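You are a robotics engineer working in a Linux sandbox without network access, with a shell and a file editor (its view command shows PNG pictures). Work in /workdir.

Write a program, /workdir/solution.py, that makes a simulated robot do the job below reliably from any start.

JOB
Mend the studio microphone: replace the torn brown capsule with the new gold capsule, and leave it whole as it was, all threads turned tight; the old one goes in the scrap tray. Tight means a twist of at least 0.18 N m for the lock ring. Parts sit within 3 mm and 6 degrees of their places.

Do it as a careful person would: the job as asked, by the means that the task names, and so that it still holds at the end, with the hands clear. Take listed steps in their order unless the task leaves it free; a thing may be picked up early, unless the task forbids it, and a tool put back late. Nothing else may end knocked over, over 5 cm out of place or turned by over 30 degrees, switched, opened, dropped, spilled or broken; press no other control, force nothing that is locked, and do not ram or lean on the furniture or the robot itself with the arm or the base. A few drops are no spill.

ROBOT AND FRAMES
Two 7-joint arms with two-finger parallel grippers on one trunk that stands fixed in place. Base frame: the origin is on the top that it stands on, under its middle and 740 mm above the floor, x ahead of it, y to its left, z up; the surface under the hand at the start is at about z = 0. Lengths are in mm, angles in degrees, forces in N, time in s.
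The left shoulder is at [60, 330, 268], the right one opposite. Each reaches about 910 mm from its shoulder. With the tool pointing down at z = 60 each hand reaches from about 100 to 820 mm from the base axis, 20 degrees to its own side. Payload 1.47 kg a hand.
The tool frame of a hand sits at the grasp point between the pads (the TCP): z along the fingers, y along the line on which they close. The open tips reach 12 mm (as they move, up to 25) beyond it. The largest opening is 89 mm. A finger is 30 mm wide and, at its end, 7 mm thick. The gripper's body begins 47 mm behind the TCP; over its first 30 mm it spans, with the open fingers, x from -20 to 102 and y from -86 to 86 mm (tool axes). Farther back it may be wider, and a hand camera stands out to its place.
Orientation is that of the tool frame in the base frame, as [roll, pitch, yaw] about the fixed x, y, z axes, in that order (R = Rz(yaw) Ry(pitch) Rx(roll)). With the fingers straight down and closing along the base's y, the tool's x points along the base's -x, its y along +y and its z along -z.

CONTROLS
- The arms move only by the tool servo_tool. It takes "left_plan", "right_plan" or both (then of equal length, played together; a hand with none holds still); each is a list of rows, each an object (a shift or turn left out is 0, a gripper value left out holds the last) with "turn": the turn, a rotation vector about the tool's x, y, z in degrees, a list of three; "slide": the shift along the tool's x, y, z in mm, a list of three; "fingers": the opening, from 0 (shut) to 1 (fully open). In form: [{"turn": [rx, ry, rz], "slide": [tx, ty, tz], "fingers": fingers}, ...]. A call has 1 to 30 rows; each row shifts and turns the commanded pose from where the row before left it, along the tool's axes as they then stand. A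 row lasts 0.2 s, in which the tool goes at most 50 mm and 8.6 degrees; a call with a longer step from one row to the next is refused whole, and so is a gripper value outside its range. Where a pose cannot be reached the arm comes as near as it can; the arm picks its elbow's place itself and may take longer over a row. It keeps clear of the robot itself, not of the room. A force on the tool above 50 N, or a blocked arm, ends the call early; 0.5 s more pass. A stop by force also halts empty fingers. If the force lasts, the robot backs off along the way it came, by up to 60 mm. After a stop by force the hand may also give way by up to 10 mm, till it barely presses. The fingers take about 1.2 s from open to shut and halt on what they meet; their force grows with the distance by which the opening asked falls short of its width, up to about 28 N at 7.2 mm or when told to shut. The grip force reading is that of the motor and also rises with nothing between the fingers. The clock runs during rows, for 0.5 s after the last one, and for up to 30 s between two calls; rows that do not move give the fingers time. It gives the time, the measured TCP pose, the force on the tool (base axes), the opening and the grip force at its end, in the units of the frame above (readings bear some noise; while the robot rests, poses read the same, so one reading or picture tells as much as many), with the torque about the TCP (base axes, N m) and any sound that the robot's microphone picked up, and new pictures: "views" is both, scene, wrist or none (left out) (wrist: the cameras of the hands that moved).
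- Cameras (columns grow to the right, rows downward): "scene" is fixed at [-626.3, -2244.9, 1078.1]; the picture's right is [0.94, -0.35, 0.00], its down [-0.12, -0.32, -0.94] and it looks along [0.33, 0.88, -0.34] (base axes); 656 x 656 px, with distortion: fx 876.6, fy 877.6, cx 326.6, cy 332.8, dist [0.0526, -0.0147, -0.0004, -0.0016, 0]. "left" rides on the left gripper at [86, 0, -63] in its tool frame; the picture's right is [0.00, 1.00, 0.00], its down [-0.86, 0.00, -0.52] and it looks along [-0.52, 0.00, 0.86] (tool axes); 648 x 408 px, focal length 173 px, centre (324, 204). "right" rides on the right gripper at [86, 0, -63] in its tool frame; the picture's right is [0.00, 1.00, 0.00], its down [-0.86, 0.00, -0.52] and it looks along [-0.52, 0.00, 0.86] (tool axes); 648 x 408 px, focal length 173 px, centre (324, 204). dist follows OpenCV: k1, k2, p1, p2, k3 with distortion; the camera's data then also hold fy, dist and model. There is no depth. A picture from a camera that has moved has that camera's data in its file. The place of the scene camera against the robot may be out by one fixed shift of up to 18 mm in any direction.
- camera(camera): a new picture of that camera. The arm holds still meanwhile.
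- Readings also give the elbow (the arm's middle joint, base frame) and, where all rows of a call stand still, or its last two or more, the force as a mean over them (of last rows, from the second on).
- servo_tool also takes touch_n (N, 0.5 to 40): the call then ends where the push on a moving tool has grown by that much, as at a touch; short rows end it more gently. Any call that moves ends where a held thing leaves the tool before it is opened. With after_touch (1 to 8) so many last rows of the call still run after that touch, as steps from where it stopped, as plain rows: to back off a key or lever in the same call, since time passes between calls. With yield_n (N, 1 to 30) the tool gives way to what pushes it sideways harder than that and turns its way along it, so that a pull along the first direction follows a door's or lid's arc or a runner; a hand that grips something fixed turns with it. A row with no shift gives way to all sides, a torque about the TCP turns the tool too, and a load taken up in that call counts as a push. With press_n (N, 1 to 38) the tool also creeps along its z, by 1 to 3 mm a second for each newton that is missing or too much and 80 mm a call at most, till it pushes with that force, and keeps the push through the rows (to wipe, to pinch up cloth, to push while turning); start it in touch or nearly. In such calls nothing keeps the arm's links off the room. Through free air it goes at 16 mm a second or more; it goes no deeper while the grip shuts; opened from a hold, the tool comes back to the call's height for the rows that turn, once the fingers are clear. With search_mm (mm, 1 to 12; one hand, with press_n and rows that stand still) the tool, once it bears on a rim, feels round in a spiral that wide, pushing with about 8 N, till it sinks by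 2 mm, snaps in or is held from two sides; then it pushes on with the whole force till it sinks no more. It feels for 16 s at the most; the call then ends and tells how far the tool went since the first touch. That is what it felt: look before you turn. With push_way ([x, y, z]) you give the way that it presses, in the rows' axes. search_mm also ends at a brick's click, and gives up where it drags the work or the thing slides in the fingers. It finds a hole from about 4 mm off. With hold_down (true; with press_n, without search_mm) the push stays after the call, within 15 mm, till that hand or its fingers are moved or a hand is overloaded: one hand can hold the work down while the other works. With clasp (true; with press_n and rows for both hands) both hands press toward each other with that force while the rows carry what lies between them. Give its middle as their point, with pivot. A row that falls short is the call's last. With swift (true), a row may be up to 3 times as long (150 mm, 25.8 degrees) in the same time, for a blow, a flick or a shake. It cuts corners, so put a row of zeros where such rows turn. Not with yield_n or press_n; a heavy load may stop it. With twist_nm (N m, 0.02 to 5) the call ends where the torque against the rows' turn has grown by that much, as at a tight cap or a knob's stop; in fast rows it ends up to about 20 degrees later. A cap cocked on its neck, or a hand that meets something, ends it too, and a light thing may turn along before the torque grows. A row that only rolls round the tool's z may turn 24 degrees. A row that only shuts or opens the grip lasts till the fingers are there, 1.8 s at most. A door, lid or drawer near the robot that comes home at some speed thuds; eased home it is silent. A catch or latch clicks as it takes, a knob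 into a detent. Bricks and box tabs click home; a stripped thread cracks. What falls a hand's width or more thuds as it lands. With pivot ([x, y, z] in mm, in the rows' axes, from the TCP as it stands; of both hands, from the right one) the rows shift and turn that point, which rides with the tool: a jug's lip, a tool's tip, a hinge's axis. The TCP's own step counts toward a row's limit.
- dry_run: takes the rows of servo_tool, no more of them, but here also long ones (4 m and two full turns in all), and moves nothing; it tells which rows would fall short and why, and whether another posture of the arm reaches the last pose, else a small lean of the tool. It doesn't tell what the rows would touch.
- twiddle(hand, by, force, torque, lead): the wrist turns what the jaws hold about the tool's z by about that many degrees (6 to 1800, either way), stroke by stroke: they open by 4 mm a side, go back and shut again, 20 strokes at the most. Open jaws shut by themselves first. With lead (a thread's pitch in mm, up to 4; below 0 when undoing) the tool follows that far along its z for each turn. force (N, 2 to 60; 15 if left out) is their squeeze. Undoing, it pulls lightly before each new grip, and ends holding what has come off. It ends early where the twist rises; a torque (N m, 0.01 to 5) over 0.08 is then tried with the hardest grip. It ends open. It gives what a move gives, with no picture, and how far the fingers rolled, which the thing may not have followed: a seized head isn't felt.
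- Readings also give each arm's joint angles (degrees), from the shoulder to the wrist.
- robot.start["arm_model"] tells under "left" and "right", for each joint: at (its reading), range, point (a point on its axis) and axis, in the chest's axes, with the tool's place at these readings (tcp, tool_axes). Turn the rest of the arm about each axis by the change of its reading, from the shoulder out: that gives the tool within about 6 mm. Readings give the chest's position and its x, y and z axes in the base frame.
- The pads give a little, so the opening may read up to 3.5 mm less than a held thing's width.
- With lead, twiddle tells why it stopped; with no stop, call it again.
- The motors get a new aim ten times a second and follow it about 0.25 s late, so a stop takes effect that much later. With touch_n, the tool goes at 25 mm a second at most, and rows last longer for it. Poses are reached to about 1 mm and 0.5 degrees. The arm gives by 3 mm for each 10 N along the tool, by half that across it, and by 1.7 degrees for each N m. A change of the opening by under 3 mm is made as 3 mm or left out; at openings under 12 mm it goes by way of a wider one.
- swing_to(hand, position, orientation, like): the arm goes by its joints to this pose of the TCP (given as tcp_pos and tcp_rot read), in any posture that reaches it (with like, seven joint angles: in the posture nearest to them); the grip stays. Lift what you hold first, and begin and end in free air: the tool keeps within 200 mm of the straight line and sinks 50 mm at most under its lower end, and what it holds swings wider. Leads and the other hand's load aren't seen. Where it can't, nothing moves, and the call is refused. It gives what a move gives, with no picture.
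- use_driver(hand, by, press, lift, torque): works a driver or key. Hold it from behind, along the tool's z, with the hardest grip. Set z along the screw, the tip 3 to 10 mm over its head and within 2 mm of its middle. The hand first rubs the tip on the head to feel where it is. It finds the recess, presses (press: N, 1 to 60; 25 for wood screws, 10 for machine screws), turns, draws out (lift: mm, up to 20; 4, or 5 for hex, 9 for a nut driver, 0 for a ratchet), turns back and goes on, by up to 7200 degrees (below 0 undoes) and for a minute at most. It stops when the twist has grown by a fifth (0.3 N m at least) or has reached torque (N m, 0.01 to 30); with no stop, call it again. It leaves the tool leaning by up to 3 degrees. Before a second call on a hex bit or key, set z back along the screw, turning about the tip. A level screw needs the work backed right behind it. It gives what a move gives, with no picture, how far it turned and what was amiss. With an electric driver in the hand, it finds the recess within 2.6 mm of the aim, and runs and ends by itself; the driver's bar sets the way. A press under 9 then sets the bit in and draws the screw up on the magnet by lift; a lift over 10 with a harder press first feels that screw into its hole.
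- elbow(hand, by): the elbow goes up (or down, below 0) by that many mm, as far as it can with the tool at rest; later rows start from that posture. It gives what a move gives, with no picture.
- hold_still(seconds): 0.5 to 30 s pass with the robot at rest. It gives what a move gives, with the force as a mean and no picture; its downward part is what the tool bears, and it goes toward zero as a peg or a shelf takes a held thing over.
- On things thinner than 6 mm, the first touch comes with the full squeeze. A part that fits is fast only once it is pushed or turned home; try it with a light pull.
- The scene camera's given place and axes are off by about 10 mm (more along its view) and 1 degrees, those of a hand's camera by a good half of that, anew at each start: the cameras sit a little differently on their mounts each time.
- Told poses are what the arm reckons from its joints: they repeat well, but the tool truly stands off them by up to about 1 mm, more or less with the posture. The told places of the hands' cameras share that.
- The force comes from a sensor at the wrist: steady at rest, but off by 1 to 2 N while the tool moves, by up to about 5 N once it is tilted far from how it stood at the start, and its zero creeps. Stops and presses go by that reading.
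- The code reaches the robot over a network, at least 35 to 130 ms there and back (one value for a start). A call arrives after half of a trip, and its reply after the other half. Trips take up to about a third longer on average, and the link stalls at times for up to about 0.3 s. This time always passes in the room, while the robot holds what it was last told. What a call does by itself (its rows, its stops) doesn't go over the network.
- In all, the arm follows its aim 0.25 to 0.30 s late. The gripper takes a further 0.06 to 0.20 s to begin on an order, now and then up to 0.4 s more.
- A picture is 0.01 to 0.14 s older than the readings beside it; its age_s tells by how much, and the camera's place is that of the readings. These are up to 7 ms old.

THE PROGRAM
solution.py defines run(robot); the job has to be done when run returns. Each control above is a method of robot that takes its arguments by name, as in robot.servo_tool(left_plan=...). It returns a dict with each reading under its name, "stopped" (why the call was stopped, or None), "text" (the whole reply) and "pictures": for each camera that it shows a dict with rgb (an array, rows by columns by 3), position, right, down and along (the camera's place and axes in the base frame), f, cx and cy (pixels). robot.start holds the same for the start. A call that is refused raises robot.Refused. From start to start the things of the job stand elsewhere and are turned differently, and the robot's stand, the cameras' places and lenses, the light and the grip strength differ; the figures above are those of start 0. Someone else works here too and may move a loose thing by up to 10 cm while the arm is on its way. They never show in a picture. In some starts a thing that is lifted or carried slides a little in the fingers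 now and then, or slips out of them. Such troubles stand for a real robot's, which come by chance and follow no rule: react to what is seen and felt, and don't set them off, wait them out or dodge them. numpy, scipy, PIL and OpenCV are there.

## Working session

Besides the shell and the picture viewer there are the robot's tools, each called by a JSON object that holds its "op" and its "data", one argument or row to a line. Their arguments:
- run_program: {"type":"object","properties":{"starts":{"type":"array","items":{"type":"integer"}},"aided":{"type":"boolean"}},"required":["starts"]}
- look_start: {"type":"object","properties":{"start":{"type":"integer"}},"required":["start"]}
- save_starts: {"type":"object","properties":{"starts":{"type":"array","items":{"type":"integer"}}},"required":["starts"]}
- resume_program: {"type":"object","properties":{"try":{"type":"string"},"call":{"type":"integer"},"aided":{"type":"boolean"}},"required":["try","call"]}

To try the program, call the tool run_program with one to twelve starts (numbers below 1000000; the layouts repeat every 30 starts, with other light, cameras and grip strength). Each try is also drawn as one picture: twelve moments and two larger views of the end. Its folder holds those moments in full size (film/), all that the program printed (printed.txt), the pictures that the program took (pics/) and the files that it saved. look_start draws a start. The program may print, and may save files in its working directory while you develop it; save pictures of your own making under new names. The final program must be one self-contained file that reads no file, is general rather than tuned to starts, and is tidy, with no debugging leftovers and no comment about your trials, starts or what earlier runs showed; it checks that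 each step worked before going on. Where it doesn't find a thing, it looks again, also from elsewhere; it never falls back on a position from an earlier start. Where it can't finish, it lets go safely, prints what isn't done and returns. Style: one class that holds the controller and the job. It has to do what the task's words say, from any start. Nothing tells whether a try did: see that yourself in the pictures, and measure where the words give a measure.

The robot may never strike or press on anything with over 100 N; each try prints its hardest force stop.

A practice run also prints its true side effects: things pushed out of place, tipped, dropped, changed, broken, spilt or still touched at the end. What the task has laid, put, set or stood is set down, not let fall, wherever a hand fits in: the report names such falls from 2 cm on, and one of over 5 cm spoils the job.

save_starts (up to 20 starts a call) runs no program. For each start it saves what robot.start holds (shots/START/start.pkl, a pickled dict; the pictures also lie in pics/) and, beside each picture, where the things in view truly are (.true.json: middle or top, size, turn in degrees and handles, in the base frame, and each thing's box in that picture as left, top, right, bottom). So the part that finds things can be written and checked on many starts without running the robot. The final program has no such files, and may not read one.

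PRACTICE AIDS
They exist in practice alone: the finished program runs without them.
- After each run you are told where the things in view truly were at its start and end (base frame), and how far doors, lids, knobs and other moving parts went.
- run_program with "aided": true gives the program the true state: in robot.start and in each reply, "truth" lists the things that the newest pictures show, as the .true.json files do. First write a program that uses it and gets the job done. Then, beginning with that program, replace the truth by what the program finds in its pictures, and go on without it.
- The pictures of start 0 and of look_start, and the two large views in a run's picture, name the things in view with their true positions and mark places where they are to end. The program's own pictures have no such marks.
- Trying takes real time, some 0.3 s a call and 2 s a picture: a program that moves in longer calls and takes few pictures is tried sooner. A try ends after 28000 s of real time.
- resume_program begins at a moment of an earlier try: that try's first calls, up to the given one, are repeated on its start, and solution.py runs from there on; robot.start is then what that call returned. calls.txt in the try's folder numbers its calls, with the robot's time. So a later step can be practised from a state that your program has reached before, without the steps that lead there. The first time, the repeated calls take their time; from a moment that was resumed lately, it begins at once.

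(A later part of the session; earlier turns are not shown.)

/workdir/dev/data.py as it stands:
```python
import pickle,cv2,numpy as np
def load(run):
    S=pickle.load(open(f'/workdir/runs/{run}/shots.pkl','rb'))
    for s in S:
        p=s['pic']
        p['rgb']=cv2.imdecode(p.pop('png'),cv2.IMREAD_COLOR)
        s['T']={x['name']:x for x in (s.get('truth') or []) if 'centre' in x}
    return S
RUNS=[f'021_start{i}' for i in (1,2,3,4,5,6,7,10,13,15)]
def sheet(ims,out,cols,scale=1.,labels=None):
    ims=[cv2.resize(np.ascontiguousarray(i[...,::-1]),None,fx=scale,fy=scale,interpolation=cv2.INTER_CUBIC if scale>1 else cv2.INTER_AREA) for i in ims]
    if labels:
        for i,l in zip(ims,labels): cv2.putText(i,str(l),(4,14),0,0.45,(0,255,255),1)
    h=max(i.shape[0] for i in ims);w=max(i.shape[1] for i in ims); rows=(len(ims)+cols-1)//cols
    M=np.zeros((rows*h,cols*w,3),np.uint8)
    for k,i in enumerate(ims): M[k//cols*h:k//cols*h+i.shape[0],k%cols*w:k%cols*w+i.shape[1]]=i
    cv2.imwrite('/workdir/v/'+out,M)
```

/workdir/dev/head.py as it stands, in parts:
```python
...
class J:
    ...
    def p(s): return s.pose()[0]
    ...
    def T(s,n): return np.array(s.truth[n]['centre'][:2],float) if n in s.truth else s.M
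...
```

{"op": "run_program", "data": {
  "starts": [0,1,2,3,4,6,7,9,13,24],
  "aided": true
}}

```text
start 0: the program ran to its end; ended at 109 s after 87 calls; force stops 0; side effects: none; picture: runs/023_start0/film.png
truly, at the start (base frame, mm): windscreen middle [305.0, 80.0, 199.0], turned -90.0 degrees; new gold capsule middle [325.0, 210.0, 44.0], turned -90.0 degrees; lock ring middle [305.0, 80.0, 151.0], turned -90.0 degrees; mic scrap top [380.0, -110.0, 16.0], turned -90.0 degrees; microphone leaflet middle [571.0, 282.0, 133.0], turned -88.0 degrees; studio microphone middle [305.0, 80.0, 90.0], turned -90.0 degrees; scrap tray middle [380.0, -110.0, 23.0], turned -90.0 degrees; microphone board middle [305.0, 80.0, 16.0], turned -90.0 degrees
truly, at the end (base frame, mm): windscreen middle [305.0, 80.0, 199.0], turned -84.0 degrees; new gold capsule middle [325.0, 210.0, 44.0], turned -90.0 degrees; lock ring middle [305.0, 80.0, 151.0], turned -90.0 degrees; mic scrap top [380.0, -110.0, 16.0], turned -90.0 degrees; studio microphone middle [305.0, 80.0, 90.0], turned -90.0 degrees; microphone board middle [305.0, 80.0, 16.0], turned -90.0 degrees; scrap tray middle [380.0, -110.0, 23.0], turned -90.0 degrees; microphone leaflet middle [571.0, 282.0, 133.0], turned -88.0 degrees

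start 1: the program ran to its end; ended at 72 s after 55 calls; force stops 0; side effects: mic foam is still touched; picture: runs/023_start1/film.png
truly, at the start (base frame, mm): windscreen middle [305.0, 80.0, 199.0], turned -90.0 degrees; new gold capsule middle [325.0, 210.0, 44.0], turned -90.0 degrees; lock ring middle [305.0, 80.0, 151.0], turned -90.0 degrees; mic scrap top [380.0, -110.0, 16.0], turned -90.0 degrees; studio microphone middle [305.0, 80.0, 90.0], turned -90.0 degrees; scrap tray middle [380.0, -110.0, 23.0], turned -90.0 degrees; microphone leaflet middle [583.0, 242.0, 133.0], turned -92.0 degrees
truly, at the end (base frame, mm): head basket middle [305.0, 80.0, 185.0], turned -90.0 degrees; windscreen middle [300.0, 80.0, 238.0], turned -90.0 degrees; new gold capsule middle [325.0, 210.0, 44.0], turned -90.0 degrees; lock ring middle [305.0, 80.0, 151.0], turned -90.0 degrees; mic scrap top [380.0, -110.0, 16.0], turned -90.0 degrees; studio microphone middle [305.0, 80.0, 90.0], turned -90.0 degrees; microphone board middle [305.0, 80.0, 16.0], turned -90.0 degrees; scrap tray middle [380.0, -110.0, 23.0], turned -90.0 degrees; microphone leaflet middle [583.0, 242.0, 133.0], turned -92.0 degrees

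start 2: the program ran to its end; ended at 72 s after 55 calls; force stops 0; side effects: none; picture: runs/023_start2/film.png
truly, at the start (base frame, mm): windscreen middle [305.0, 80.0, 199.0], turned -90.0 degrees; new gold capsule middle [325.0, 210.0, 44.0], turned -90.0 degrees; lock ring middle [305.0, 80.0, 151.0], turned -90.0 degrees; mic scrap top [380.0, -110.0, 16.0], turned -90.0 degrees; studio microphone middle [305.0, 80.0, 90.0], turned -90.0 degrees; scrap tray middle [380.0, -110.0, 23.0], turned -90.0 degrees; microphone leaflet middle [564.0, 296.0, 133.0], turned -91.0 degrees
truly, at the end (base frame, mm): windscreen middle [305.0, 80.0, 199.0], turned -83.0 degrees; new gold capsule middle [325.0, 210.0, 44.0], turned -90.0 degrees; lock ring middle [305.0, 80.0, 151.0], turned -90.0 degrees; mic scrap top [380.0, -110.0, 16.0], turned -90.0 degrees; studio microphone middle [305.0, 80.0, 90.0], turned -90.0 degrees; microphone board middle [305.0, 80.0, 16.0], turned -90.0 degrees; scrap tray middle [380.0, -110.0, 23.0], turned -90.0 degrees; microphone leaflet middle [564.0, 296.0, 133.0], turned -91.0 degrees

start 3: the program ran to its end; ended at 35 s after 24 calls; force stops 0; side effects: mic foam is still touched; picture: runs/023_start3/film.png
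truly, at the start (base frame, mm): head basket middle [305.0, 80.0, 185.0], turned -90.0 degrees; windscreen middle [305.0, 80.0, 199.0], turned -90.0 degrees; new gold capsule middle [325.0, 210.0, 44.0], turned -90.0 degrees; lock ring middle [305.0, 80.0, 151.0], turned -90.0 degrees; mic scrap top [380.0, -110.0, 16.0], turned -90.0 degrees; studio microphone middle [305.0, 80.0, 90.0], turned -90.0 degrees; microphone leaflet middle [578.0, 266.0, 133.0], turned -87.0 degrees; scrap tray middle [380.0, -110.0, 23.0], turned -90.0 degrees; microphone board middle [305.0, 80.0, 16.0], turned -90.0 degrees
truly, at the end (base frame, mm): head basket middle [305.0, 80.0, 185.0], turned -90.0 degrees; windscreen middle [299.0, 80.0, 240.0], turned -90.0 degrees; new gold capsule middle [325.0, 210.0, 44.0], turned -90.0 degrees; lock ring middle [305.0, 80.0, 151.0], turned -90.0 degrees; mic scrap top [380.0, -110.0, 16.0], turned -90.0 degrees; studio microphone middle [305.0, 80.0, 90.0], turned -90.0 degrees; microphone board middle [305.0, 80.0, 16.0], turned -90.0 degrees; scrap tray middle [380.0, -110.0, 23.0], turned -90.0 degrees; microphone leaflet middle [578.0, 266.0, 133.0], turned -87.0 degrees

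start 4: the program ran to its end; ended at 74 s after 52 calls; force stops 0; side effects: none; picture: runs/023_start4/film.png
truly, at the start (base frame, mm): windscreen middle [305.0, 80.0, 199.0], turned -90.0 degrees; new gold capsule middle [325.0, 210.0, 44.0], turned -90.0 degrees; lock ring middle [305.0, 80.0, 151.0], turned -90.0 degrees; mic scrap top [380.0, -110.0, 16.0], turned -90.0 degrees; studio microphone middle [305.0, 80.0, 90.0], turned -90.0 degrees; scrap tray middle [380.0, -110.0, 23.0], turned -90.0 degrees; microphone leaflet middle [564.0, 263.0, 133.0], turned -90.0 degrees; microphone board middle [305.0, 80.0, 16.0], turned -90.0 degrees
truly, at the end (base frame, mm): windscreen middle [305.0, 80.0, 199.0], turned -88.0 degrees; new gold capsule middle [325.0, 210.0, 44.0], turned -90.0 degrees; lock ring middle [305.0, 80.0, 151.0], turned -90.0 degrees; mic scrap top [380.0, -110.0, 16.0], turned -90.0 degrees; studio microphone middle [305.0, 80.0, 90.0], turned -90.0 degrees; microphone board middle [305.0, 80.0, 16.0], turned -90.0 degrees; scrap tray middle [380.0, -110.0, 23.0], turned -90.0 degrees; microphone leaflet middle [564.0, 263.0, 133.0], turned -90.0 degrees

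start 6: the program ran to its end; ended at 116 s after 90 calls; force stops 0; side effects: none; picture: runs/023_start6/film.png
truly, at the start (base frame, mm): windscreen middle [305.0, 80.0, 199.0], turned -90.0 degrees; new gold capsule middle [325.0, 210.0, 44.0], turned -90.0 degrees; lock ring middle [305.0, 80.0, 151.0], turned -90.0 degrees; mic scrap top [380.0, -110.0, 16.0], turned -90.0 degrees; microphone leaflet middle [575.0, 262.0, 133.0], turned -91.0 degrees; studio microphone middle [305.0, 80.0, 90.0], turned -90.0 degrees; scrap tray middle [380.0, -110.0, 23.0], turned -90.0 degrees; microphone board middle [305.0, 80.0, 16.0], turned -90.0 degrees
truly, at the end (base frame, mm): windscreen middle [305.0, 80.0, 199.0], turned -87.0 degrees; new gold capsule middle [325.0, 210.0, 44.0], turned -90.0 degrees; lock ring middle [305.0, 80.0, 151.0], turned -90.0 degrees; mic scrap top [380.0, -110.0, 16.0], turned -90.0 degrees; studio microphone middle [305.0, 80.0, 90.0], turned -90.0 degrees; microphone board middle [305.0, 80.0, 16.0], turned -90.0 degrees; scrap tray middle [380.0, -110.0, 23.0], turned -90.0 degrees; microphone leaflet middle [575.0, 262.0, 133.0], turned -91.0 degrees

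start 7: the program ran to its end; ended at 35 s after 24 calls; force stops 0; side effects: none; picture: runs/023_start7/film.png
truly, at the start (base frame, mm): head basket middle [305.0, 80.0, 185.0], turned -90.0 degrees; windscreen middle [305.0, 80.0, 199.0], turned -90.0 degrees; new gold capsule middle [325.0, 210.0, 44.0], turned -90.0 degrees; lock ring middle [305.0, 80.0, 151.0], turned -90.0 degrees; mic scrap top [380.0, -110.0, 16.0], turned -90.0 degrees; studio microphone middle [305.0, 80.0, 90.0], turned -90.0 degrees; microphone leaflet middle [573.0, 226.0, 133.0], turned -88.0 degrees; microphone board middle [305.0, 80.0, 16.0], turned -90.0 degrees; scrap tray middle [380.0, -110.0, 23.0], turned -90.0 degrees
truly, at the end (base frame, mm): head basket middle [305.0, 80.0, 185.0], turned -90.0 degrees; windscreen middle [305.0, 80.0, 199.0], turned -90.0 degrees; new gold capsule middle [325.0, 210.0, 44.0], turned -90.0 degrees; lock ring middle [305.0, 80.0, 151.0], turned -90.0 degrees; mic scrap top [380.0, -110.0, 16.0], turned -90.0 degrees; studio microphone middle [305.0, 80.0, 90.0], turned -90.0 degrees; microphone board middle [305.0, 80.0, 16.0], turned -90.0 degrees; scrap tray middle [380.0, -110.0, 23.0], turned -90.0 degrees; microphone leaflet middle [573.0, 226.0, 133.0], turned -88.0 degrees

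start 9: the program ran to its end; ended at 64 s after 47 calls; force stops 0; side effects: mic foam is still touched; picture: runs/023_start9/film.png
truly, at the start (base frame, mm): head basket middle [305.0, 80.0, 185.0], turned -90.0 degrees; windscreen middle [305.0, 80.0, 199.0], turned -90.0 degrees; new gold capsule middle [325.0, 210.0, 44.0], turned -90.0 degrees; lock ring middle [305.0, 80.0, 151.0], turned -90.0 degrees; mic scrap top [380.0, -110.0, 16.0], turned -90.0 degrees; studio microphone middle [305.0, 80.0, 90.0], turned -90.0 degrees; scrap tray middle [380.0, -110.0, 23.0], turned -90.0 degrees; microphone board middle [305.0, 80.0, 16.0], turned -90.0 degrees; microphone leaflet middle [568.0, 246.0, 133.0], turned -88.0 degrees
truly, at the end (base frame, mm): head basket middle [305.0, 80.0, 185.0], turned -90.0 degrees; windscreen middle [210.0, 2.0, 55.0], turned -79.0 degrees; new gold capsule middle [325.0, 210.0, 44.0], turned -90.0 degrees; lock ring middle [305.0, 80.0, 151.0], turned -90.0 degrees; mic scrap top [380.0, -110.0, 16.0], turned -90.0 degrees; studio microphone middle [305.0, 80.0, 90.0], turned -90.0 degrees; microphone board middle [305.0, 80.0, 16.0], turned -90.0 degrees; scrap tray middle [380.0, -110.0, 23.0], turned -90.0 degrees; orange t-shirt middle [306.0, -385.0, 36.0], its own corners (two of the hem, then the upper outer ends) [[310.0, -464.0, 5.0], [302.0, -392.0, 5.0], [404.0, -336.0, 5.0], [229.0, -440.0, 5.0]], the middle of its top edge [329.0, -301.0, 9.0], 20% lying open; shirt basket middle [315.0, -388.0, 45.0], turned 0.0 degrees; microphone leaflet middle [568.0, 246.0, 133.0], turned -88.0 degrees

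start 13: the program ran to its end; ended at 76 s after 57 calls; force stops 0; side effects: none; picture: runs/023_start13/film.png
truly, at the start (base frame, mm): windscreen middle [305.0, 180.0, 199.0], turned -90.0 degrees; new gold capsule middle [325.0, 310.0, 44.0], turned -90.0 degrees; lock ring middle [305.0, 180.0, 151.0], turned -90.0 degrees; mic scrap top [380.0, -10.0, 16.0], turned -90.0 degrees; studio microphone middle [305.0, 180.0, 90.0], turned -90.0 degrees; scrap tray middle [380.0, -10.0, 23.0], turned -90.0 degrees; microphone board middle [305.0, 180.0, 16.0], turned -90.0 degrees; microphone leaflet middle [588.0, 308.0, 133.0], turned -91.0 degrees
truly, at the end (base frame, mm): windscreen middle [306.0, 180.0, 199.0], turned -93.0 degrees; new gold capsule middle [325.0, 310.0, 44.0], turned -90.0 degrees; lock ring middle [305.0, 180.0, 151.0], turned -90.0 degrees; mic scrap top [380.0, -10.0, 16.0], turned -90.0 degrees; studio microphone middle [305.0, 180.0, 90.0], turned -90.0 degrees; microphone board middle [305.0, 180.0, 16.0], turned -90.0 degrees; scrap tray middle [380.0, -10.0, 23.0], turned -90.0 degrees; microphone leaflet middle [588.0, 308.0, 133.0], turned -91.0 degrees

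start 24: the program ran to its end; ended at 109 s after 85 calls; force stops 0; side effects: none; picture: runs/023_start24/film.png
truly, at the start (base frame, mm): windscreen middle [305.0, 130.0, 199.0], turned -90.0 degrees; new gold capsule middle [325.0, 260.0, 44.0], turned -90.0 degrees; lock ring middle [305.0, 130.0, 151.0], turned -90.0 degrees; mic scrap top [380.0, -60.0, 16.0], turned -90.0 degrees; microphone leaflet middle [560.0, 317.0, 133.0], turned -90.0 degrees; studio microphone middle [305.0, 130.0, 90.0], turned -90.0 degrees; scrap tray middle [380.0, -60.0, 23.0], turned -90.0 degrees; microphone board middle [305.0, 130.0, 16.0], turned -90.0 degrees
truly, at the end (base frame, mm): windscreen middle [306.0, 130.0, 199.0], turned -91.0 degrees; new gold capsule middle [325.0, 260.0, 44.0], turned -90.0 degrees; lock ring middle [305.0, 130.0, 151.0], turned -90.0 degrees; mic scrap top [380.0, -60.0, 16.0], turned -90.0 degrees; studio microphone middle [305.0, 130.0, 90.0], turned -90.0 degrees; microphone board middle [305.0, 130.0, 16.0], turned -90.0 degrees; scrap tray middle [380.0, -60.0, 23.0], turned -90.0 degrees; microphone leaflet middle [560.0, 317.0, 133.0], turned -90.0 degrees
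```

```bash
cd /workdir; for s in 0 1 2 3 4 6 7 9 13 24; do echo == $s; grep -E "^(CYCLE|BACK)" runs/023_start$s/log.txt | cut -c1-300; grep -E "^solution.Fail|Fail:" runs/023_start$s/log.txt; done
```

```text
== 0
CYCLE 0 off[-0.3 1.1 -0.5 t1 y-90 z266] carried[0.2 0.8 -0.8 t1 y-90 z70] parked[0.0 0.4 -0.3 t0 y-90 z49]
BACK 0 over[0.0 -0.1 -3.5 t0 y-90 z271] stop True z 170.3 F [0.  0.1 0. ] down[-0.1 -0.4 -11.8 t1 y-89 z199] seated[-0.1 -0.4 -11.7 t0 y-89 z199]
BACK 1 over[-0.3 -0.2 -0.5 t0 y-89 z274] <L 249> stop True z 213.5 F [ 0.   0.1 -0.2] down[-0.1 0.2 -1.0 t1 y-89 z250] seated[0.0 0.2 -51.9 t0 y-91 z199]
BACK 2 over[-0.5 -0.6 -73.6 t0 y-84 z199]FAIL Traceback (most recent call last):
<run_path>.Fail: lost
== 1
CYCLE 0 off[-0.2 0.1 1.3 t0 y-90 z267] carried[0.0 0.1 1.1 t0 y-90 z71] <L 47> parked[-0.1 -0.3 2.0 t0 y-91 z49] <L 45>
BACK 1 over[0.1 0.3 2.0 t0 y-91 z275] stop True z 187.5 F [-0.4  0.1  0.2] down[-0.9 0.1 -1.5 t3 y-91 z220] seated[0.2 0.1 -22.5 t0 y-89 z199]
CYCLE 1 off[-0.6 0.1 -0.1 t1 y-89 z267] carried[-0.3 -0.2 0.7 t0 y-89 z72] parked[0.5 -0.6 0.2 t0 y-89 z49] <L 46>
BACK 2 over[-5.2 0.0 -35.4 t10 y-90 z238]FAIL Traceback (most recent call last):
<run_path>.Fail: lost
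== 2
CYCLE 0 off[-0.4 -0.4 1.1 t1 y-90 z266] carried[-0.7 -0.2 -2.1 t1 y-90 z68] parked[-0.3 -0.3 -1.1 t0 y-90 z49] <L 45>
BACK 1 over[0.3 0.2 2.1 t0 y-90 z275] stop True z 215.8 F [ 0.2 -0.1  0. ] down[1.2 -0.1 1.3 t4 y-90 z251] seated[-0.8 -0.1 -50.7 t0 y-90 z199]
CYCLE 1 <L 207> off[-0.8 -0.7 -3.2 t1 y-90 z263] carried[-0.8 0.0 -6.6 t1 y-90 z64] parked[-0.4 0.4 -6.8 t0 y-91 z49]
BACK 2 over[-0.5 -0.1 -75.3 t0 y-83 z199]FAIL Traceback (most recent call last):
<run_path>.Fail: lost
== 3
CYCLE 0 off[-0.3 0.1 0.1 t0 y-90 z266] carried[0.2 -0.2 -3.2 t0 y-90 z67] parked[0.1 0.6 -1.8 t0 y-90 z49]
BACK 2 over[-5.8 -0.8 -34.0 t12 y-90 z240]FAIL Traceback (most recent call last):
<run_path>.Fail: lost
== 4
CYCLE 0 off[-0.2 -0.6 -0.5 t1 y-90 z264] carried[0.1 0.1 -1.4 t1 y-90 z68] parked[-0.2 -0.4 1.1 t0 y-90 z49] <L 44>
BACK 1 over[0.0 -0.2 2.0 t0 y-90 z275] stop False z 164.3 F [0.1 0.1 0.4] down[0.2 -0.4 5.7 t1 y-91 z205] seated[0.2 -0.4 -0.3 t0 y-91 z199]
CYCLE 1 off[0.3 0.2 -1.7 t0 y-91 z265] carried[0.4 0.0 -5.8 t0 y-91 z66] parked[0.2 0.0 -7.0 t0 y-90 z49]
BACK 2 over[-0.4 -0.2 -76.4 t0 y-88 z199]FAIL Traceback (most recent call last):
<run_path>.Fail: lost
== 6
CYCLE 0 off[0.0 0.4 -2.8 t0 y-89 z263] carried[0.1 0.3 -2.7 t0 y-89 z68] parked[0.8 -0.1 -2.1 t0 y-89 z49]
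BACK 0 over[-0.2 -0.3 0.7 t0 y-89 z275] stop True z 167.6 F [-0.3 -0.2  0.1] down[-0.7 -0.5 -3.9 t0 y-88 z199] seated[0.3 -0.2 -3.8 t0 y-88 z199]
BACK 1 over[0.2 -0.2 1.8 t0 y-87 z275] stop True z 215.20000000000002 F [0.3 0.1 0. ] down[0.7 -0.2 1.6 t1 y-87 z251] seated[-0.4 -0.2 -50.4 t0 y-92 z199]
CYCLE 2 off[0.1 -0.4 -0.2 t1 y-92 z266] carried[0.0 0.1 0.6 t2 y-92 z71] parked[-0.2 -0.3 -0.3 t0 y-92 z49]
BACK 2 over[-0.5 0.3 -75.4 t0 y-87 z199]FAIL Traceback (most recent call last):
<run_path>.Fail: lost
== 7
CYCLE 0 off[-0.2 -0.9 0.3 t1 y-90 z266] carried[-0.6 -0.2 0.7 t1 y-90 z71] parked[0.0 0.1 -0.2 t0 y-90 z49]
BACK 2 over[-0.6 -0.3 -75.0 t0 y-90 z199]FAIL Traceback (most recent call last):
<run_path>.Fail: lost
== 9
CYCLE 0 off[-1.3 -0.4 0.3 t2 y-89 z266] carried[-1.2 -0.4 -0.2 t2 y-89 z70] parked[0.3 0.2 -0.7 t0 y-89 z49]
BACK 0 over[0.1 -0.4 3.3 t0 y-89 z277] stop False z 165.60000000000002 F [0.  0.  0.7] down[-0.1 -0.4 0.7 t0 y-88 z199] seated[-0.1 -0.4 0.8 t0 y-88 z199]
<run_path>.Fail: lost
== 13
CYCLE 0 off[-1.0 0.7 -1.0 t1 y-90 z265] carried[-0.2 -0.5 -2.9 t1 y-90 z68] parked[0.2 -0.2 -2.5 t0 y-90 z49]
BACK 1 over[-0.4 -0.2 -0.1 t0 y-90 z274] <L 242> stop True z 186.39999999999998 F [ 0.  -0.1  0.8] down[-0.6 -0.1 6.5 t3 y-90 z230] seated[0.5 -0.1 -24.3 t0 y-90 z199]
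CYCLE 1 off[0.6 0.0 -1.1 t1 y-90 z266] carried[1.1 0.1 -1.6 t1 y-90 z70] parked[0.0 0.4 -2.5 t0 y-90 z49]
BACK 2 over[1.0 -0.2 -76.8 t0 y-93 z199]FAIL Traceback (most recent call last):
<run_path>.Fail: lost
== 24
CYCLE 0 off[0.0 -0.2 0.8 t0 y-89 z266] carried[0.0 -0.7 -3.1 t0 y-89 z67] parked[0.6 0.4 -2.3 t0 y-89 z49]
BACK 0 over[0.3 0.5 2.3 t0 y-89 z275] stop False z 165.4 F [-0.5 -0.5  2.6] down[0.6 -0.5 -0.1 t0 y-91 z199] seated[0.5 -0.6 0.8 t0 y-91 z199]
CYCLE 1 off[0.2 0.0 0.1 t0 y-90 z267] carried[0.2 0.0 -2.7 t0 y-90 z69] parked[0.3 -0.7 -2.8 t0 y-90 z49] <L 47>
BACK 1 over[-0.9 -0.5 -2.1 t0 y-90 z271] stop True z 215.49999999999997 F [ 0.1 -1.  -0.5] down[-1.7 0.1 -2.6 t2 y-89 z251] seated[0.3 0.0 -54.7 t0 y-89 z199]
CYCLE 2 off[-0.1 0.1 -5.9 t1 y-90 z261] carried[-0.7 -0.1 -10.3 t1 y-91 z61] parked[-0.5 -0.2 -11.1 t0 y-91 z49]
BACK 2 over[1.2 0.5 -76.2 t0 y-91 z199]FAIL Traceback (most recent call last):
<run_path>.Fail: lost
```

```bash
cd /workdir; cat runs/023_start9/log.txt | cut -c1-300 | head -20; cd dev; python -c "
from data import *
S=load('023_start9')
sheet([s['pic']['rgb'][20:408,150:500] for s in S[1:]],'a.png',4,1,[s['tag'] for s in S[1:]])
for s in S: print(s['tag'],s['st']['clock'],s['st']['right_tcp_pos'],s['st']['right_gripper_width'],s['T'].get('windscreen'))
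"
```

```text
CYCLE 0 off[-1.3 -0.4 0.3 t2 y-89 z266] carried[-1.2 -0.4 -0.2 t2 y-89 z70] parked[0.3 0.2 -0.7 t0 y-89 z49]
BACK 0 over[0.1 -0.4 3.3 t0 y-89 z277] stop False z 165.60000000000002 F [0.  0.  0.7] down[-0.1 -0.4 0.7 t0 y-88 z199] seated[-0.1 -0.4 0.8 t0 y-88 z199]
 <L 197>CYCLE 1 <L 224> off[0.8 0.1 -13.6 t1 y-88 z250] carried[4.4 1.3 -16.1 t18 y-79 z55]FAIL Traceback (most recent call last):
  File "solution.py", line 207, in run
    try: j.run()
         ~~~~~^^
  File "solution.py", line 187, in run
    s.go(at(P,265),step=20); s.go(at(P,70),step=20); r('carried')
                                                     ~^^^^^^^^^^^
  File "solution.py", line 179, in r
    if t not in('seated',) and (np.abs(d[:2]).max()>7 or d[2]<-14 or x['tilt']>8): raise Fail('lost')
                                                                                   ^^^^^^^^^^^^^^^^^^
<run_path>.Fail: lost

first 4.2 [318.3, -34.8, 412.9] 88.9 {'name': 'windscreen', 'centre': [305.0, 80.0, 199.0], 'size': [58.0, 58.0, 73.0], 'yaw': -90.0, 'tilt': 0, 'foot_top_z': [162.0, 235.0]}
off 18.1 [306.3, 80.4, 265.7] 56.6 {'name': 'windscreen', 'centre': [305.0, 80.0, 266.0], 'size': [58.0, 58.0, 73.0], 'yaw': -89.0, 'tilt': 2, 'foot_top_z': [228.0, 303.0]}
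carried 22.8 [205.2, 0.4, 70.2] 56.6 {'name': 'windscreen', 'centre': [204.0, 0.0, 70.0], 'size': [58.0, 58.0, 73.0], 'yaw': -89.0, 'tilt': 2, 'foot_top_z': [32.0, 108.0]}
parked 25.9 [205.7, 0.8, 49.7] 76.4 {'name': 'windscreen', 'centre': [206.0, 1.0, 49.0], 'size': [58.0, 58.0, 73.0], 'yaw': -89.0, 'tilt': 0, 'foot_top_z': [12.0, 85.0]}
over 36.9 [305.9, 80.4, 273.7] 56.9 {'name': 'windscreen', 'centre': [306.0, 80.0, 277.0], 'size': [58.0, 58.0, 73.0], 'yaw': -89.0, 'tilt': 0, 'foot_top_z': [241.0, 314.0]}
down 48.0 [305.1, 80.4, 198.3] 56.9 {'name': 'windscreen', 'centre': [305.0, 80.0, 199.0], 'size': [58.0, 58.0, 73.0], 'yaw': -88.0, 'tilt': 0, 'foot_top_z': [162.0, 235.0]}
seated 49.2 [305.1, 80.4, 198.2] 75.7 {'name': 'windscreen', 'centre': [305.0, 80.0, 199.0], 'size': [58.0, 58.0, 73.0], 'yaw': -88.0, 'tilt': 0, 'foot_top_z': [162.0, 235.0]}
off 59.1 [305.2, 79.9, 263.6] 56.2 {'name': 'windscreen', 'centre': [306.0, 80.0, 250.0], 'size': [58.0, 58.0, 73.0], 'yaw': -88.0, 'tilt': 1, 'foot_top_z': [213.0, 287.0]}
carried 63.9 [205.6, 0.7, 71.1] 55.8 {'name': 'windscreen', 'centre': [210.0, 2.0, 55.0], 'size': [58.0, 58.0, 73.0], 'yaw': -79.0, 'tilt': 18, 'foot_top_z': [10.0, 100.0]}
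```

View /workdir/v/a.png

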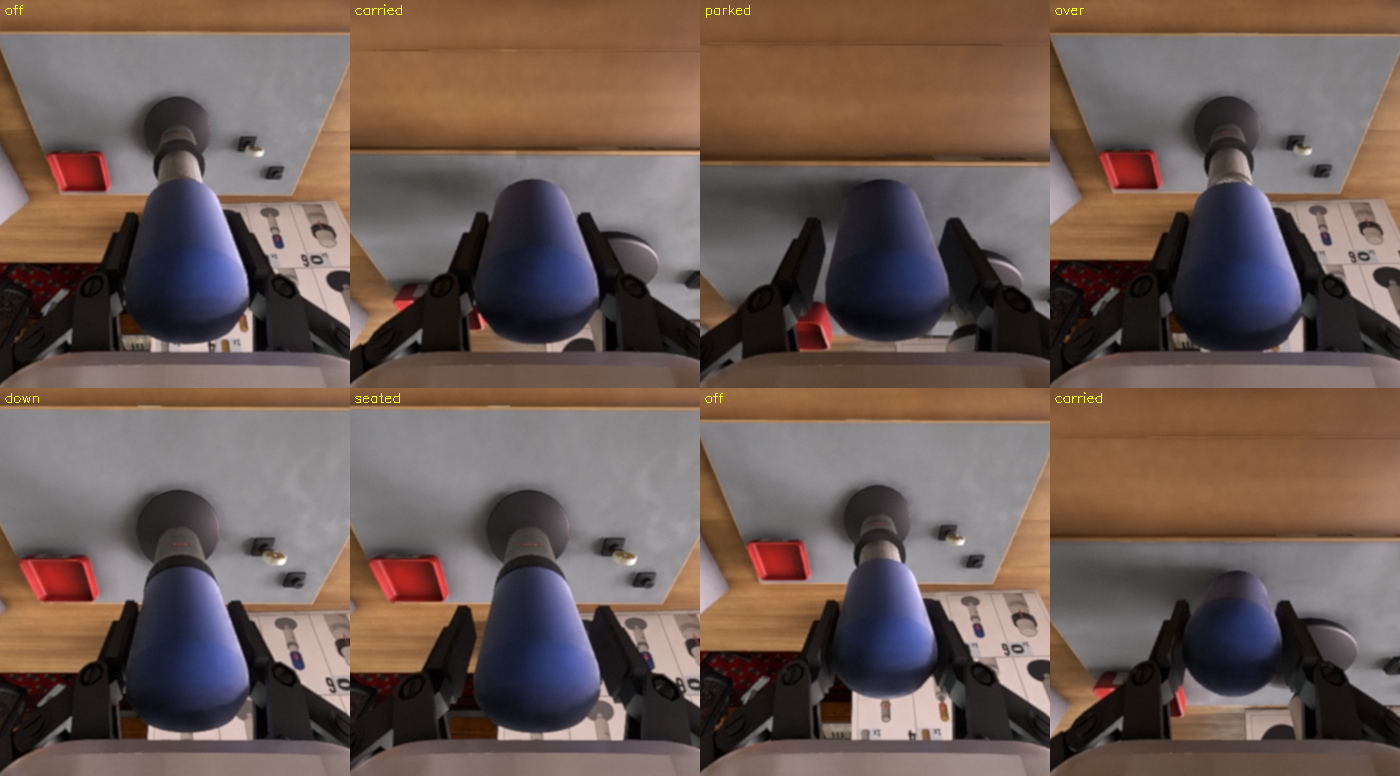

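```bash
cd /workdir; python -c "
import pickle,numpy as np
from scipy.spatial.transform import Rotation as Ro
np.set_printoptions(precision=2,suppress=True)
for i in range(30):
    st=pickle.load(open(f'shots/{i}/start.pkl','rb')); p=st['pictures']['right']
    R=Ro.from_euler('xyz',st['right_tcp_rot'],degrees=True).as_matrix(); t=np.array(st['right_tcp_pos'])
    print(i,p['rgb'].shape,p['f'],p['cx'],p['cy'],R.T@(np.array(p['position'])-t),R.T@np.array(p['along']),R.T@np.array(p['right']),[k for k in p if k not in('rgb','f','cx','cy','position','along','right','down')], np.round(t), np.round(st['left_tcp_pos']))
"
```

```text
0 (408, 648, 3) 173.0 324.0 204.0 [ 86.7    0.15 -62.8 ] [-0.52  0.    0.86] [ 0.  1. -0.] ['age_s'] [383. -82. 400.] [369. 279. 378.]
1 (408, 648, 3) 173.0 324.0 204.0 [ 86.49   0.03 -62.85] [-0.52 -0.    0.86] [-0.  1. -0.] ['age_s'] [388. -47. 444.] [315. 233. 438.]
2 (408, 648, 3) 173.0 324.0 204.0 [ 85.6   0.3 -62.5] [-0.52 -0.    0.86] [0. 1. 0.] ['age_s'] [381. -87. 444.] [339. 196. 463.]
3 (408, 648, 3) 173.0 324.0 204.0 [ 85.6   -0.05 -62.8 ] [-0.52  0.    0.86] [0. 1. 0.] ['age_s'] [319. -30. 397.] [398. 236. 391.]
4 (408, 648, 3) 173.0 324.0 204.0 [ 86.8   0.  -62.3] [-0.52  0.    0.86] [-0.  1. -0.] ['age_s'] [319. -32. 370.] [387. 254. 416.]
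5 (408, 648, 3) 173.0 324.0 204.0 [ 85.59  -0.2  -62.55] [-0.52 -0.    0.86] [-0.  1. -0.] ['age_s'] [319.  37. 444.] [373. 427. 393.]
6 (408, 648, 3) 173.0 324.0 204.0 [ 86.4   -0.51 -62.6 ] [-0.52  0.    0.86] [ 0.  1. -0.] ['age_s'] [383. -80. 421.] [372. 275. 402.]
7 (408, 648, 3) 173.0 324.0 204.0 [ 86.3    0.55 -62.8 ] [-0.52 -0.    0.86] [-0.  1.  0.] ['age_s'] [379. -98. 453.] [322. 223. 407.]
8 (408, 648, 3) 173.0 324.0 204.0 [ 85.7   -0.45 -62.7 ] [-0.52  0.    0.86] [0. 1. 0.] ['age_s'] [ 378. -103.  410.] [360. 291. 378.]
9 (408, 648, 3) 173.0 324.0 204.0 [ 86.41  -0.   -62.75] [-0.52 -0.    0.86] [-0.  1. -0.] ['age_s'] [318. -35. 413.] [315. 232. 441.]
10 (408, 648, 3) 173.0 324.0 204.0 [ 85.69  -0.3  -62.85] [-0.52 -0.    0.86] [-0.  1.  0.] ['age_s'] [ 360. -155.  449.] [356. 163. 374.]
11 (408, 648, 3) 173.0 324.0 204.0 [ 86.5   0.1 -62.8] [-0.52  0.    0.86] [ 0.  1. -0.] ['age_s'] [380. -95. 413.] [339. 196. 395.]
12 (408, 648, 3) 173.0 324.0 204.0 [ 86.3   -0.66 -62.6 ] [-0.52  0.    0.86] [ 0.  1. -0.] ['age_s'] [318. -42. 398.] [336. 201. 387.]
13 (408, 648, 3) 173.0 324.0 204.0 [ 85.8    0.45 -62.4 ] [-0.52 -0.    0.85] [0. 1. 0.] ['age_s'] [317.  48. 375.] [349. 447. 386.]
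14 (408, 648, 3) 173.0 324.0 204.0 [ 85.9  -0.3 -62.3] [-0.52  0.    0.86] [ 0.  1. -0.] ['age_s'] [317. -44. 405.] [298. 254. 403.]
15 (408, 648, 3) 173.0 324.0 204.0 [ 86.41  -0.46 -62.65] [-0.52  0.    0.86] [0. 1. 0.] ['age_s'] [ 347. -182.  433.] [378. 100. 460.]
16 (408, 648, 3) 173.0 324.0 204.0 [ 86.4   0.6 -62.9] [-0.52  0.    0.86] [-0.  1. -0.] ['age_s'] [379. -99. 459.] [330. 211. 428.]
17 (408, 648, 3) 173.0 324.0 204.0 [ 85.7   0.4 -62.2] [-0.52 -0.    0.86] [0. 1. 0.] ['age_s'] [389. -44. 466.] [336. 201. 471.]
18 (408, 648, 3) 173.0 324.0 204.0 [ 85.6   0.1 -62.5] [-0.52  0.    0.86] [ 0.  1. -0.] ['age_s'] [384. -78. 444.] [332. 208. 375.]
19 (408, 648, 3) 173.0 324.0 204.0 [ 86.09   0.1  -62.85] [-0.52 -0.    0.86] [-0.  1. -0.] ['age_s'] [457. -74. 412.] [336. 200. 434.]
20 (408, 648, 3) 173.0 324.0 204.0 [ 86.59   0.   -62.95] [-0.52 -0.    0.86] [0. 1. 0.] ['age_s'] [389. -44. 446.] [352. 300. 393.]
21 (408, 648, 3) 173.0 324.0 204.0 [ 86.6   -0.25 -62.5 ] [-0.52  0.    0.86] [0. 1. 0.] ['age_s'] [383. -83. 373.] [336. 199. 368.]
22 (408, 648, 3) 173.0 324.0 204.0 [ 86.71   0.29 -62.65] [-0.52  0.    0.86] [0. 1. 0.] ['age_s'] [384. -76. 392.] [295. 258. 472.]
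23 (408, 648, 3) 173.0 324.0 204.0 [ 85.8   -0.21 -62.8 ] [-0.52  0.    0.86] [0. 1. 0.] ['age_s'] [381. -92. 470.] [327. 216. 456.]
24 (408, 648, 3) 173.0 324.0 204.0 [ 85.8  -0.3 -62.5] [-0.52  0.    0.86] [-0.  1. -0.] ['age_s'] [319. -30. 392.] [417. 350. 391.]
25 (408, 648, 3) 173.0 324.0 204.0 [ 86.    0.3 -62.7] [-0.52  0.    0.86] [-0.  1. -0.] ['age_s'] [ 365. -141.  381.] [354. 168. 414.]
26 (408, 648, 3) 173.0 324.0 204.0 [ 86.7    0.41 -62.9 ] [-0.52  0.    0.85] [-0.  1. -0.] ['age_s'] [387. -57. 365.] [318. 228. 464.]
27 (408, 648, 3) 173.0 324.0 204.0 [ 85.69   0.15 -62.65] [-0.52 -0.    0.86] [0. 1. 0.] ['age_s'] [320. -25. 407.] [304. 247. 433.]
28 (408, 648, 3) 173.0 324.0 204.0 [ 86.59   0.13 -62.75] [-0.52 -0.    0.86] [0. 1. 0.] ['age_s'] [390. -41. 458.] [394. 243. 384.]
29 (408, 648, 3) 173.0 324.0 204.0 [ 86.4   -0.25 -63.  ] [-0.52  0.    0.86] [ 0.  1. -0.] ['age_s'] [456. -78. 388.] [306. 245. 448.]
```

```bash
cd /workdir/dev; cat > vis.py <<'E'
import numpy as np, cv2
from types import SimpleNamespace as NS
from scipy.spatial.transform import Rotation as Ro
from scipy.optimize import least_squares
np.set_printoptions(precision=2,suppress=True,linewidth=200)
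def rot(v): return Ro.from_rotvec(v,degrees=True).as_matrix()
T0=np.array([86.1,0,-62.6]); A=np.radians(31.2)
R0=np.array([[0,1,0],[-np.cos(A),0,-np.sin(A)],[-np.sin(A),0,np.cos(A)]]).T
def mkview(s):
    st=s['st']; p=s['pic']
    return NS(img=p['rgb'].astype(np.float32),p=np.array(st['right_tcp_pos'],float),R=Ro.from_euler('xyz',st['right_tcp_rot'],degrees=True).as_matrix(),f=p['f'],c=np.array([p['cx'],p['cy']]),w=st['right_gripper_width'],tag=s['tag'],T=s['T'])
def project(v,P,cam):
    Q=((P-v.p)@v.R-T0-cam[:3])@R0@rot(cam[3:6])
    return v.c+v.f*Q[...,:2]/np.maximum(Q[...,2:],10)
def lathe(profile,n=64):
    a=np.linspace(0,2*np.pi,n,endpoint=False)
    return np.vstack([np.c_[r*np.cos(a),r*np.sin(a),z+0*a] for r,z in profile])
def box(x0,x1,y0,y1,z0,z1): return np.array([[x,y,z] for x in(x0,x1) for y in(y0,y1) for z in(z0,z1)],float)
def sample(img,px):
    sh=px.shape[:-1]; q=px.reshape(-1,sh[-1],2).astype(np.float32)
    return cv2.remap(img,q[...,0],q[...,1],cv2.INTER_LINEAR,borderMode=cv2.BORDER_REPLICATE).reshape(sh+img.shape[2:])
def outline(px,body,gap=2.):
    a=cv2.convexHull(px.astype(np.float32),returnPoints=False).ravel(); b=np.roll(a,-1)
    d=px[b]-px[a]; L=np.linalg.norm(d,axis=1); S=np.r_[0,np.cumsum(L)]
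    s=np.linspace(0,S[-1],int(np.clip(S[-1]/gap,24,600)),endpoint=False); k=np.searchsorted(S,s,'right')-1; u=((s-S[k])/L[k])[:,None]
    return body[a[k]]*(1-u)+body[b[k]]*u, np.c_[d[k,1],-d[k,0]]/L[k,None]
def mask(v,hulls,grow=0):
    m=np.zeros(v.img.shape[:2],np.uint8)
    for px in hulls: cv2.fillConvexPoly(m,cv2.convexHull(np.round(np.clip(px,-4000,4000)).astype(np.int32)),1)
    if grow: m=cv2.dilate(m,np.ones((2*grow+1,)*2,np.uint8))
    return m
def free(m,px,b=5):
    h,w=m.shape; i=np.round(px).astype(int); ok=(i[:,0]>=b)&(i[:,0]<w-b)&(i[:,1]>=b)&(i[:,1]<h-b)
    ok[ok]=m[i[ok,1],i[ok,0]]==0
    return ok
def fingers(v):
    out=[]
    for s in(-1,1):
        for B in (box(-16,16,s*v.w/2,s*(v.w/2+13),-20,25),box(-16,20,s*(v.w/2+2),s*(v.w/2+50),-50,-12)): out.append(v.p+B@v.R.T)
    return out
def seek(img,px,n,reach,colour=None):
    s=np.arange(-reach-1,reach+1.01,.5); t=n[:,::-1]*[1,-1]
    prof=sum(sample(img,px[:,None]+s[:,None]*n[:,None]+k*t[:,None]) for k in(-1,0,1))/3
    g=(prof[:,2:]-prof[:,:-2]); s=s[1:-1]
    g=np.linalg.norm(g,axis=2) if colour is None else np.maximum(g@colour,0)
    k=np.argmax((g*np.exp(-.5*(s/reach)**2))[:,1:-1],axis=1)+1; i=np.arange(len(k))
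    a,b,c=g[i,k-1],g[i,k],g[i,k+1]
    off=s[k]+.25*np.clip((a-c)/np.minimum(a-2*b+c,-1e-6),-1,1)
    return off,b*((b>=a)&(b>=c))
E
python - <<'E'
from vis import *; from data import *
S=load('021_start1')
for s in S[:4]:
    p=s['pic']; 
    if s['cam']=='right':
        v=mkview(s); print(v.R.T@np.array(p['along']),v.R.T@(np.array(p['position'])-v.p))
ims=[]
for i in (2,3,6,9,15,30):
    v=mkview(S[i]); cam=np.zeros(6); im=cv2.resize(S[i]['pic']['rgb'],None,fx=2,fy=2,interpolation=cv2.INTER_CUBIC)
    M=np.array([305,80,12.])
    for B in [box(-140,140,-260,260,0,0)+M,lathe([(60,0),(60,8),(56,12)])+M,lathe([(29,150),(29,200),(24,213),(12,222)])+M]+fingers(v):
        P,n=outline(project(v,B,cam),B,4); px=project(v,P,cam)
        for q in px: cv2.circle(im,tuple(np.round(q*2+.5).astype(int)),1,(0,255,0),-1)
    ims.append(im[:700,250:1100])
sheet(ims,'a.png',3,.75)
E
```

```text
[-0.52 -0.    0.86] [ 86.49   0.03 -62.95]
[-0.52  0.    0.86] [ 87.     0.04 -62.4 ]
[-0.52 -0.    0.86] [ 86.4   -0.55 -62.5 ]
```

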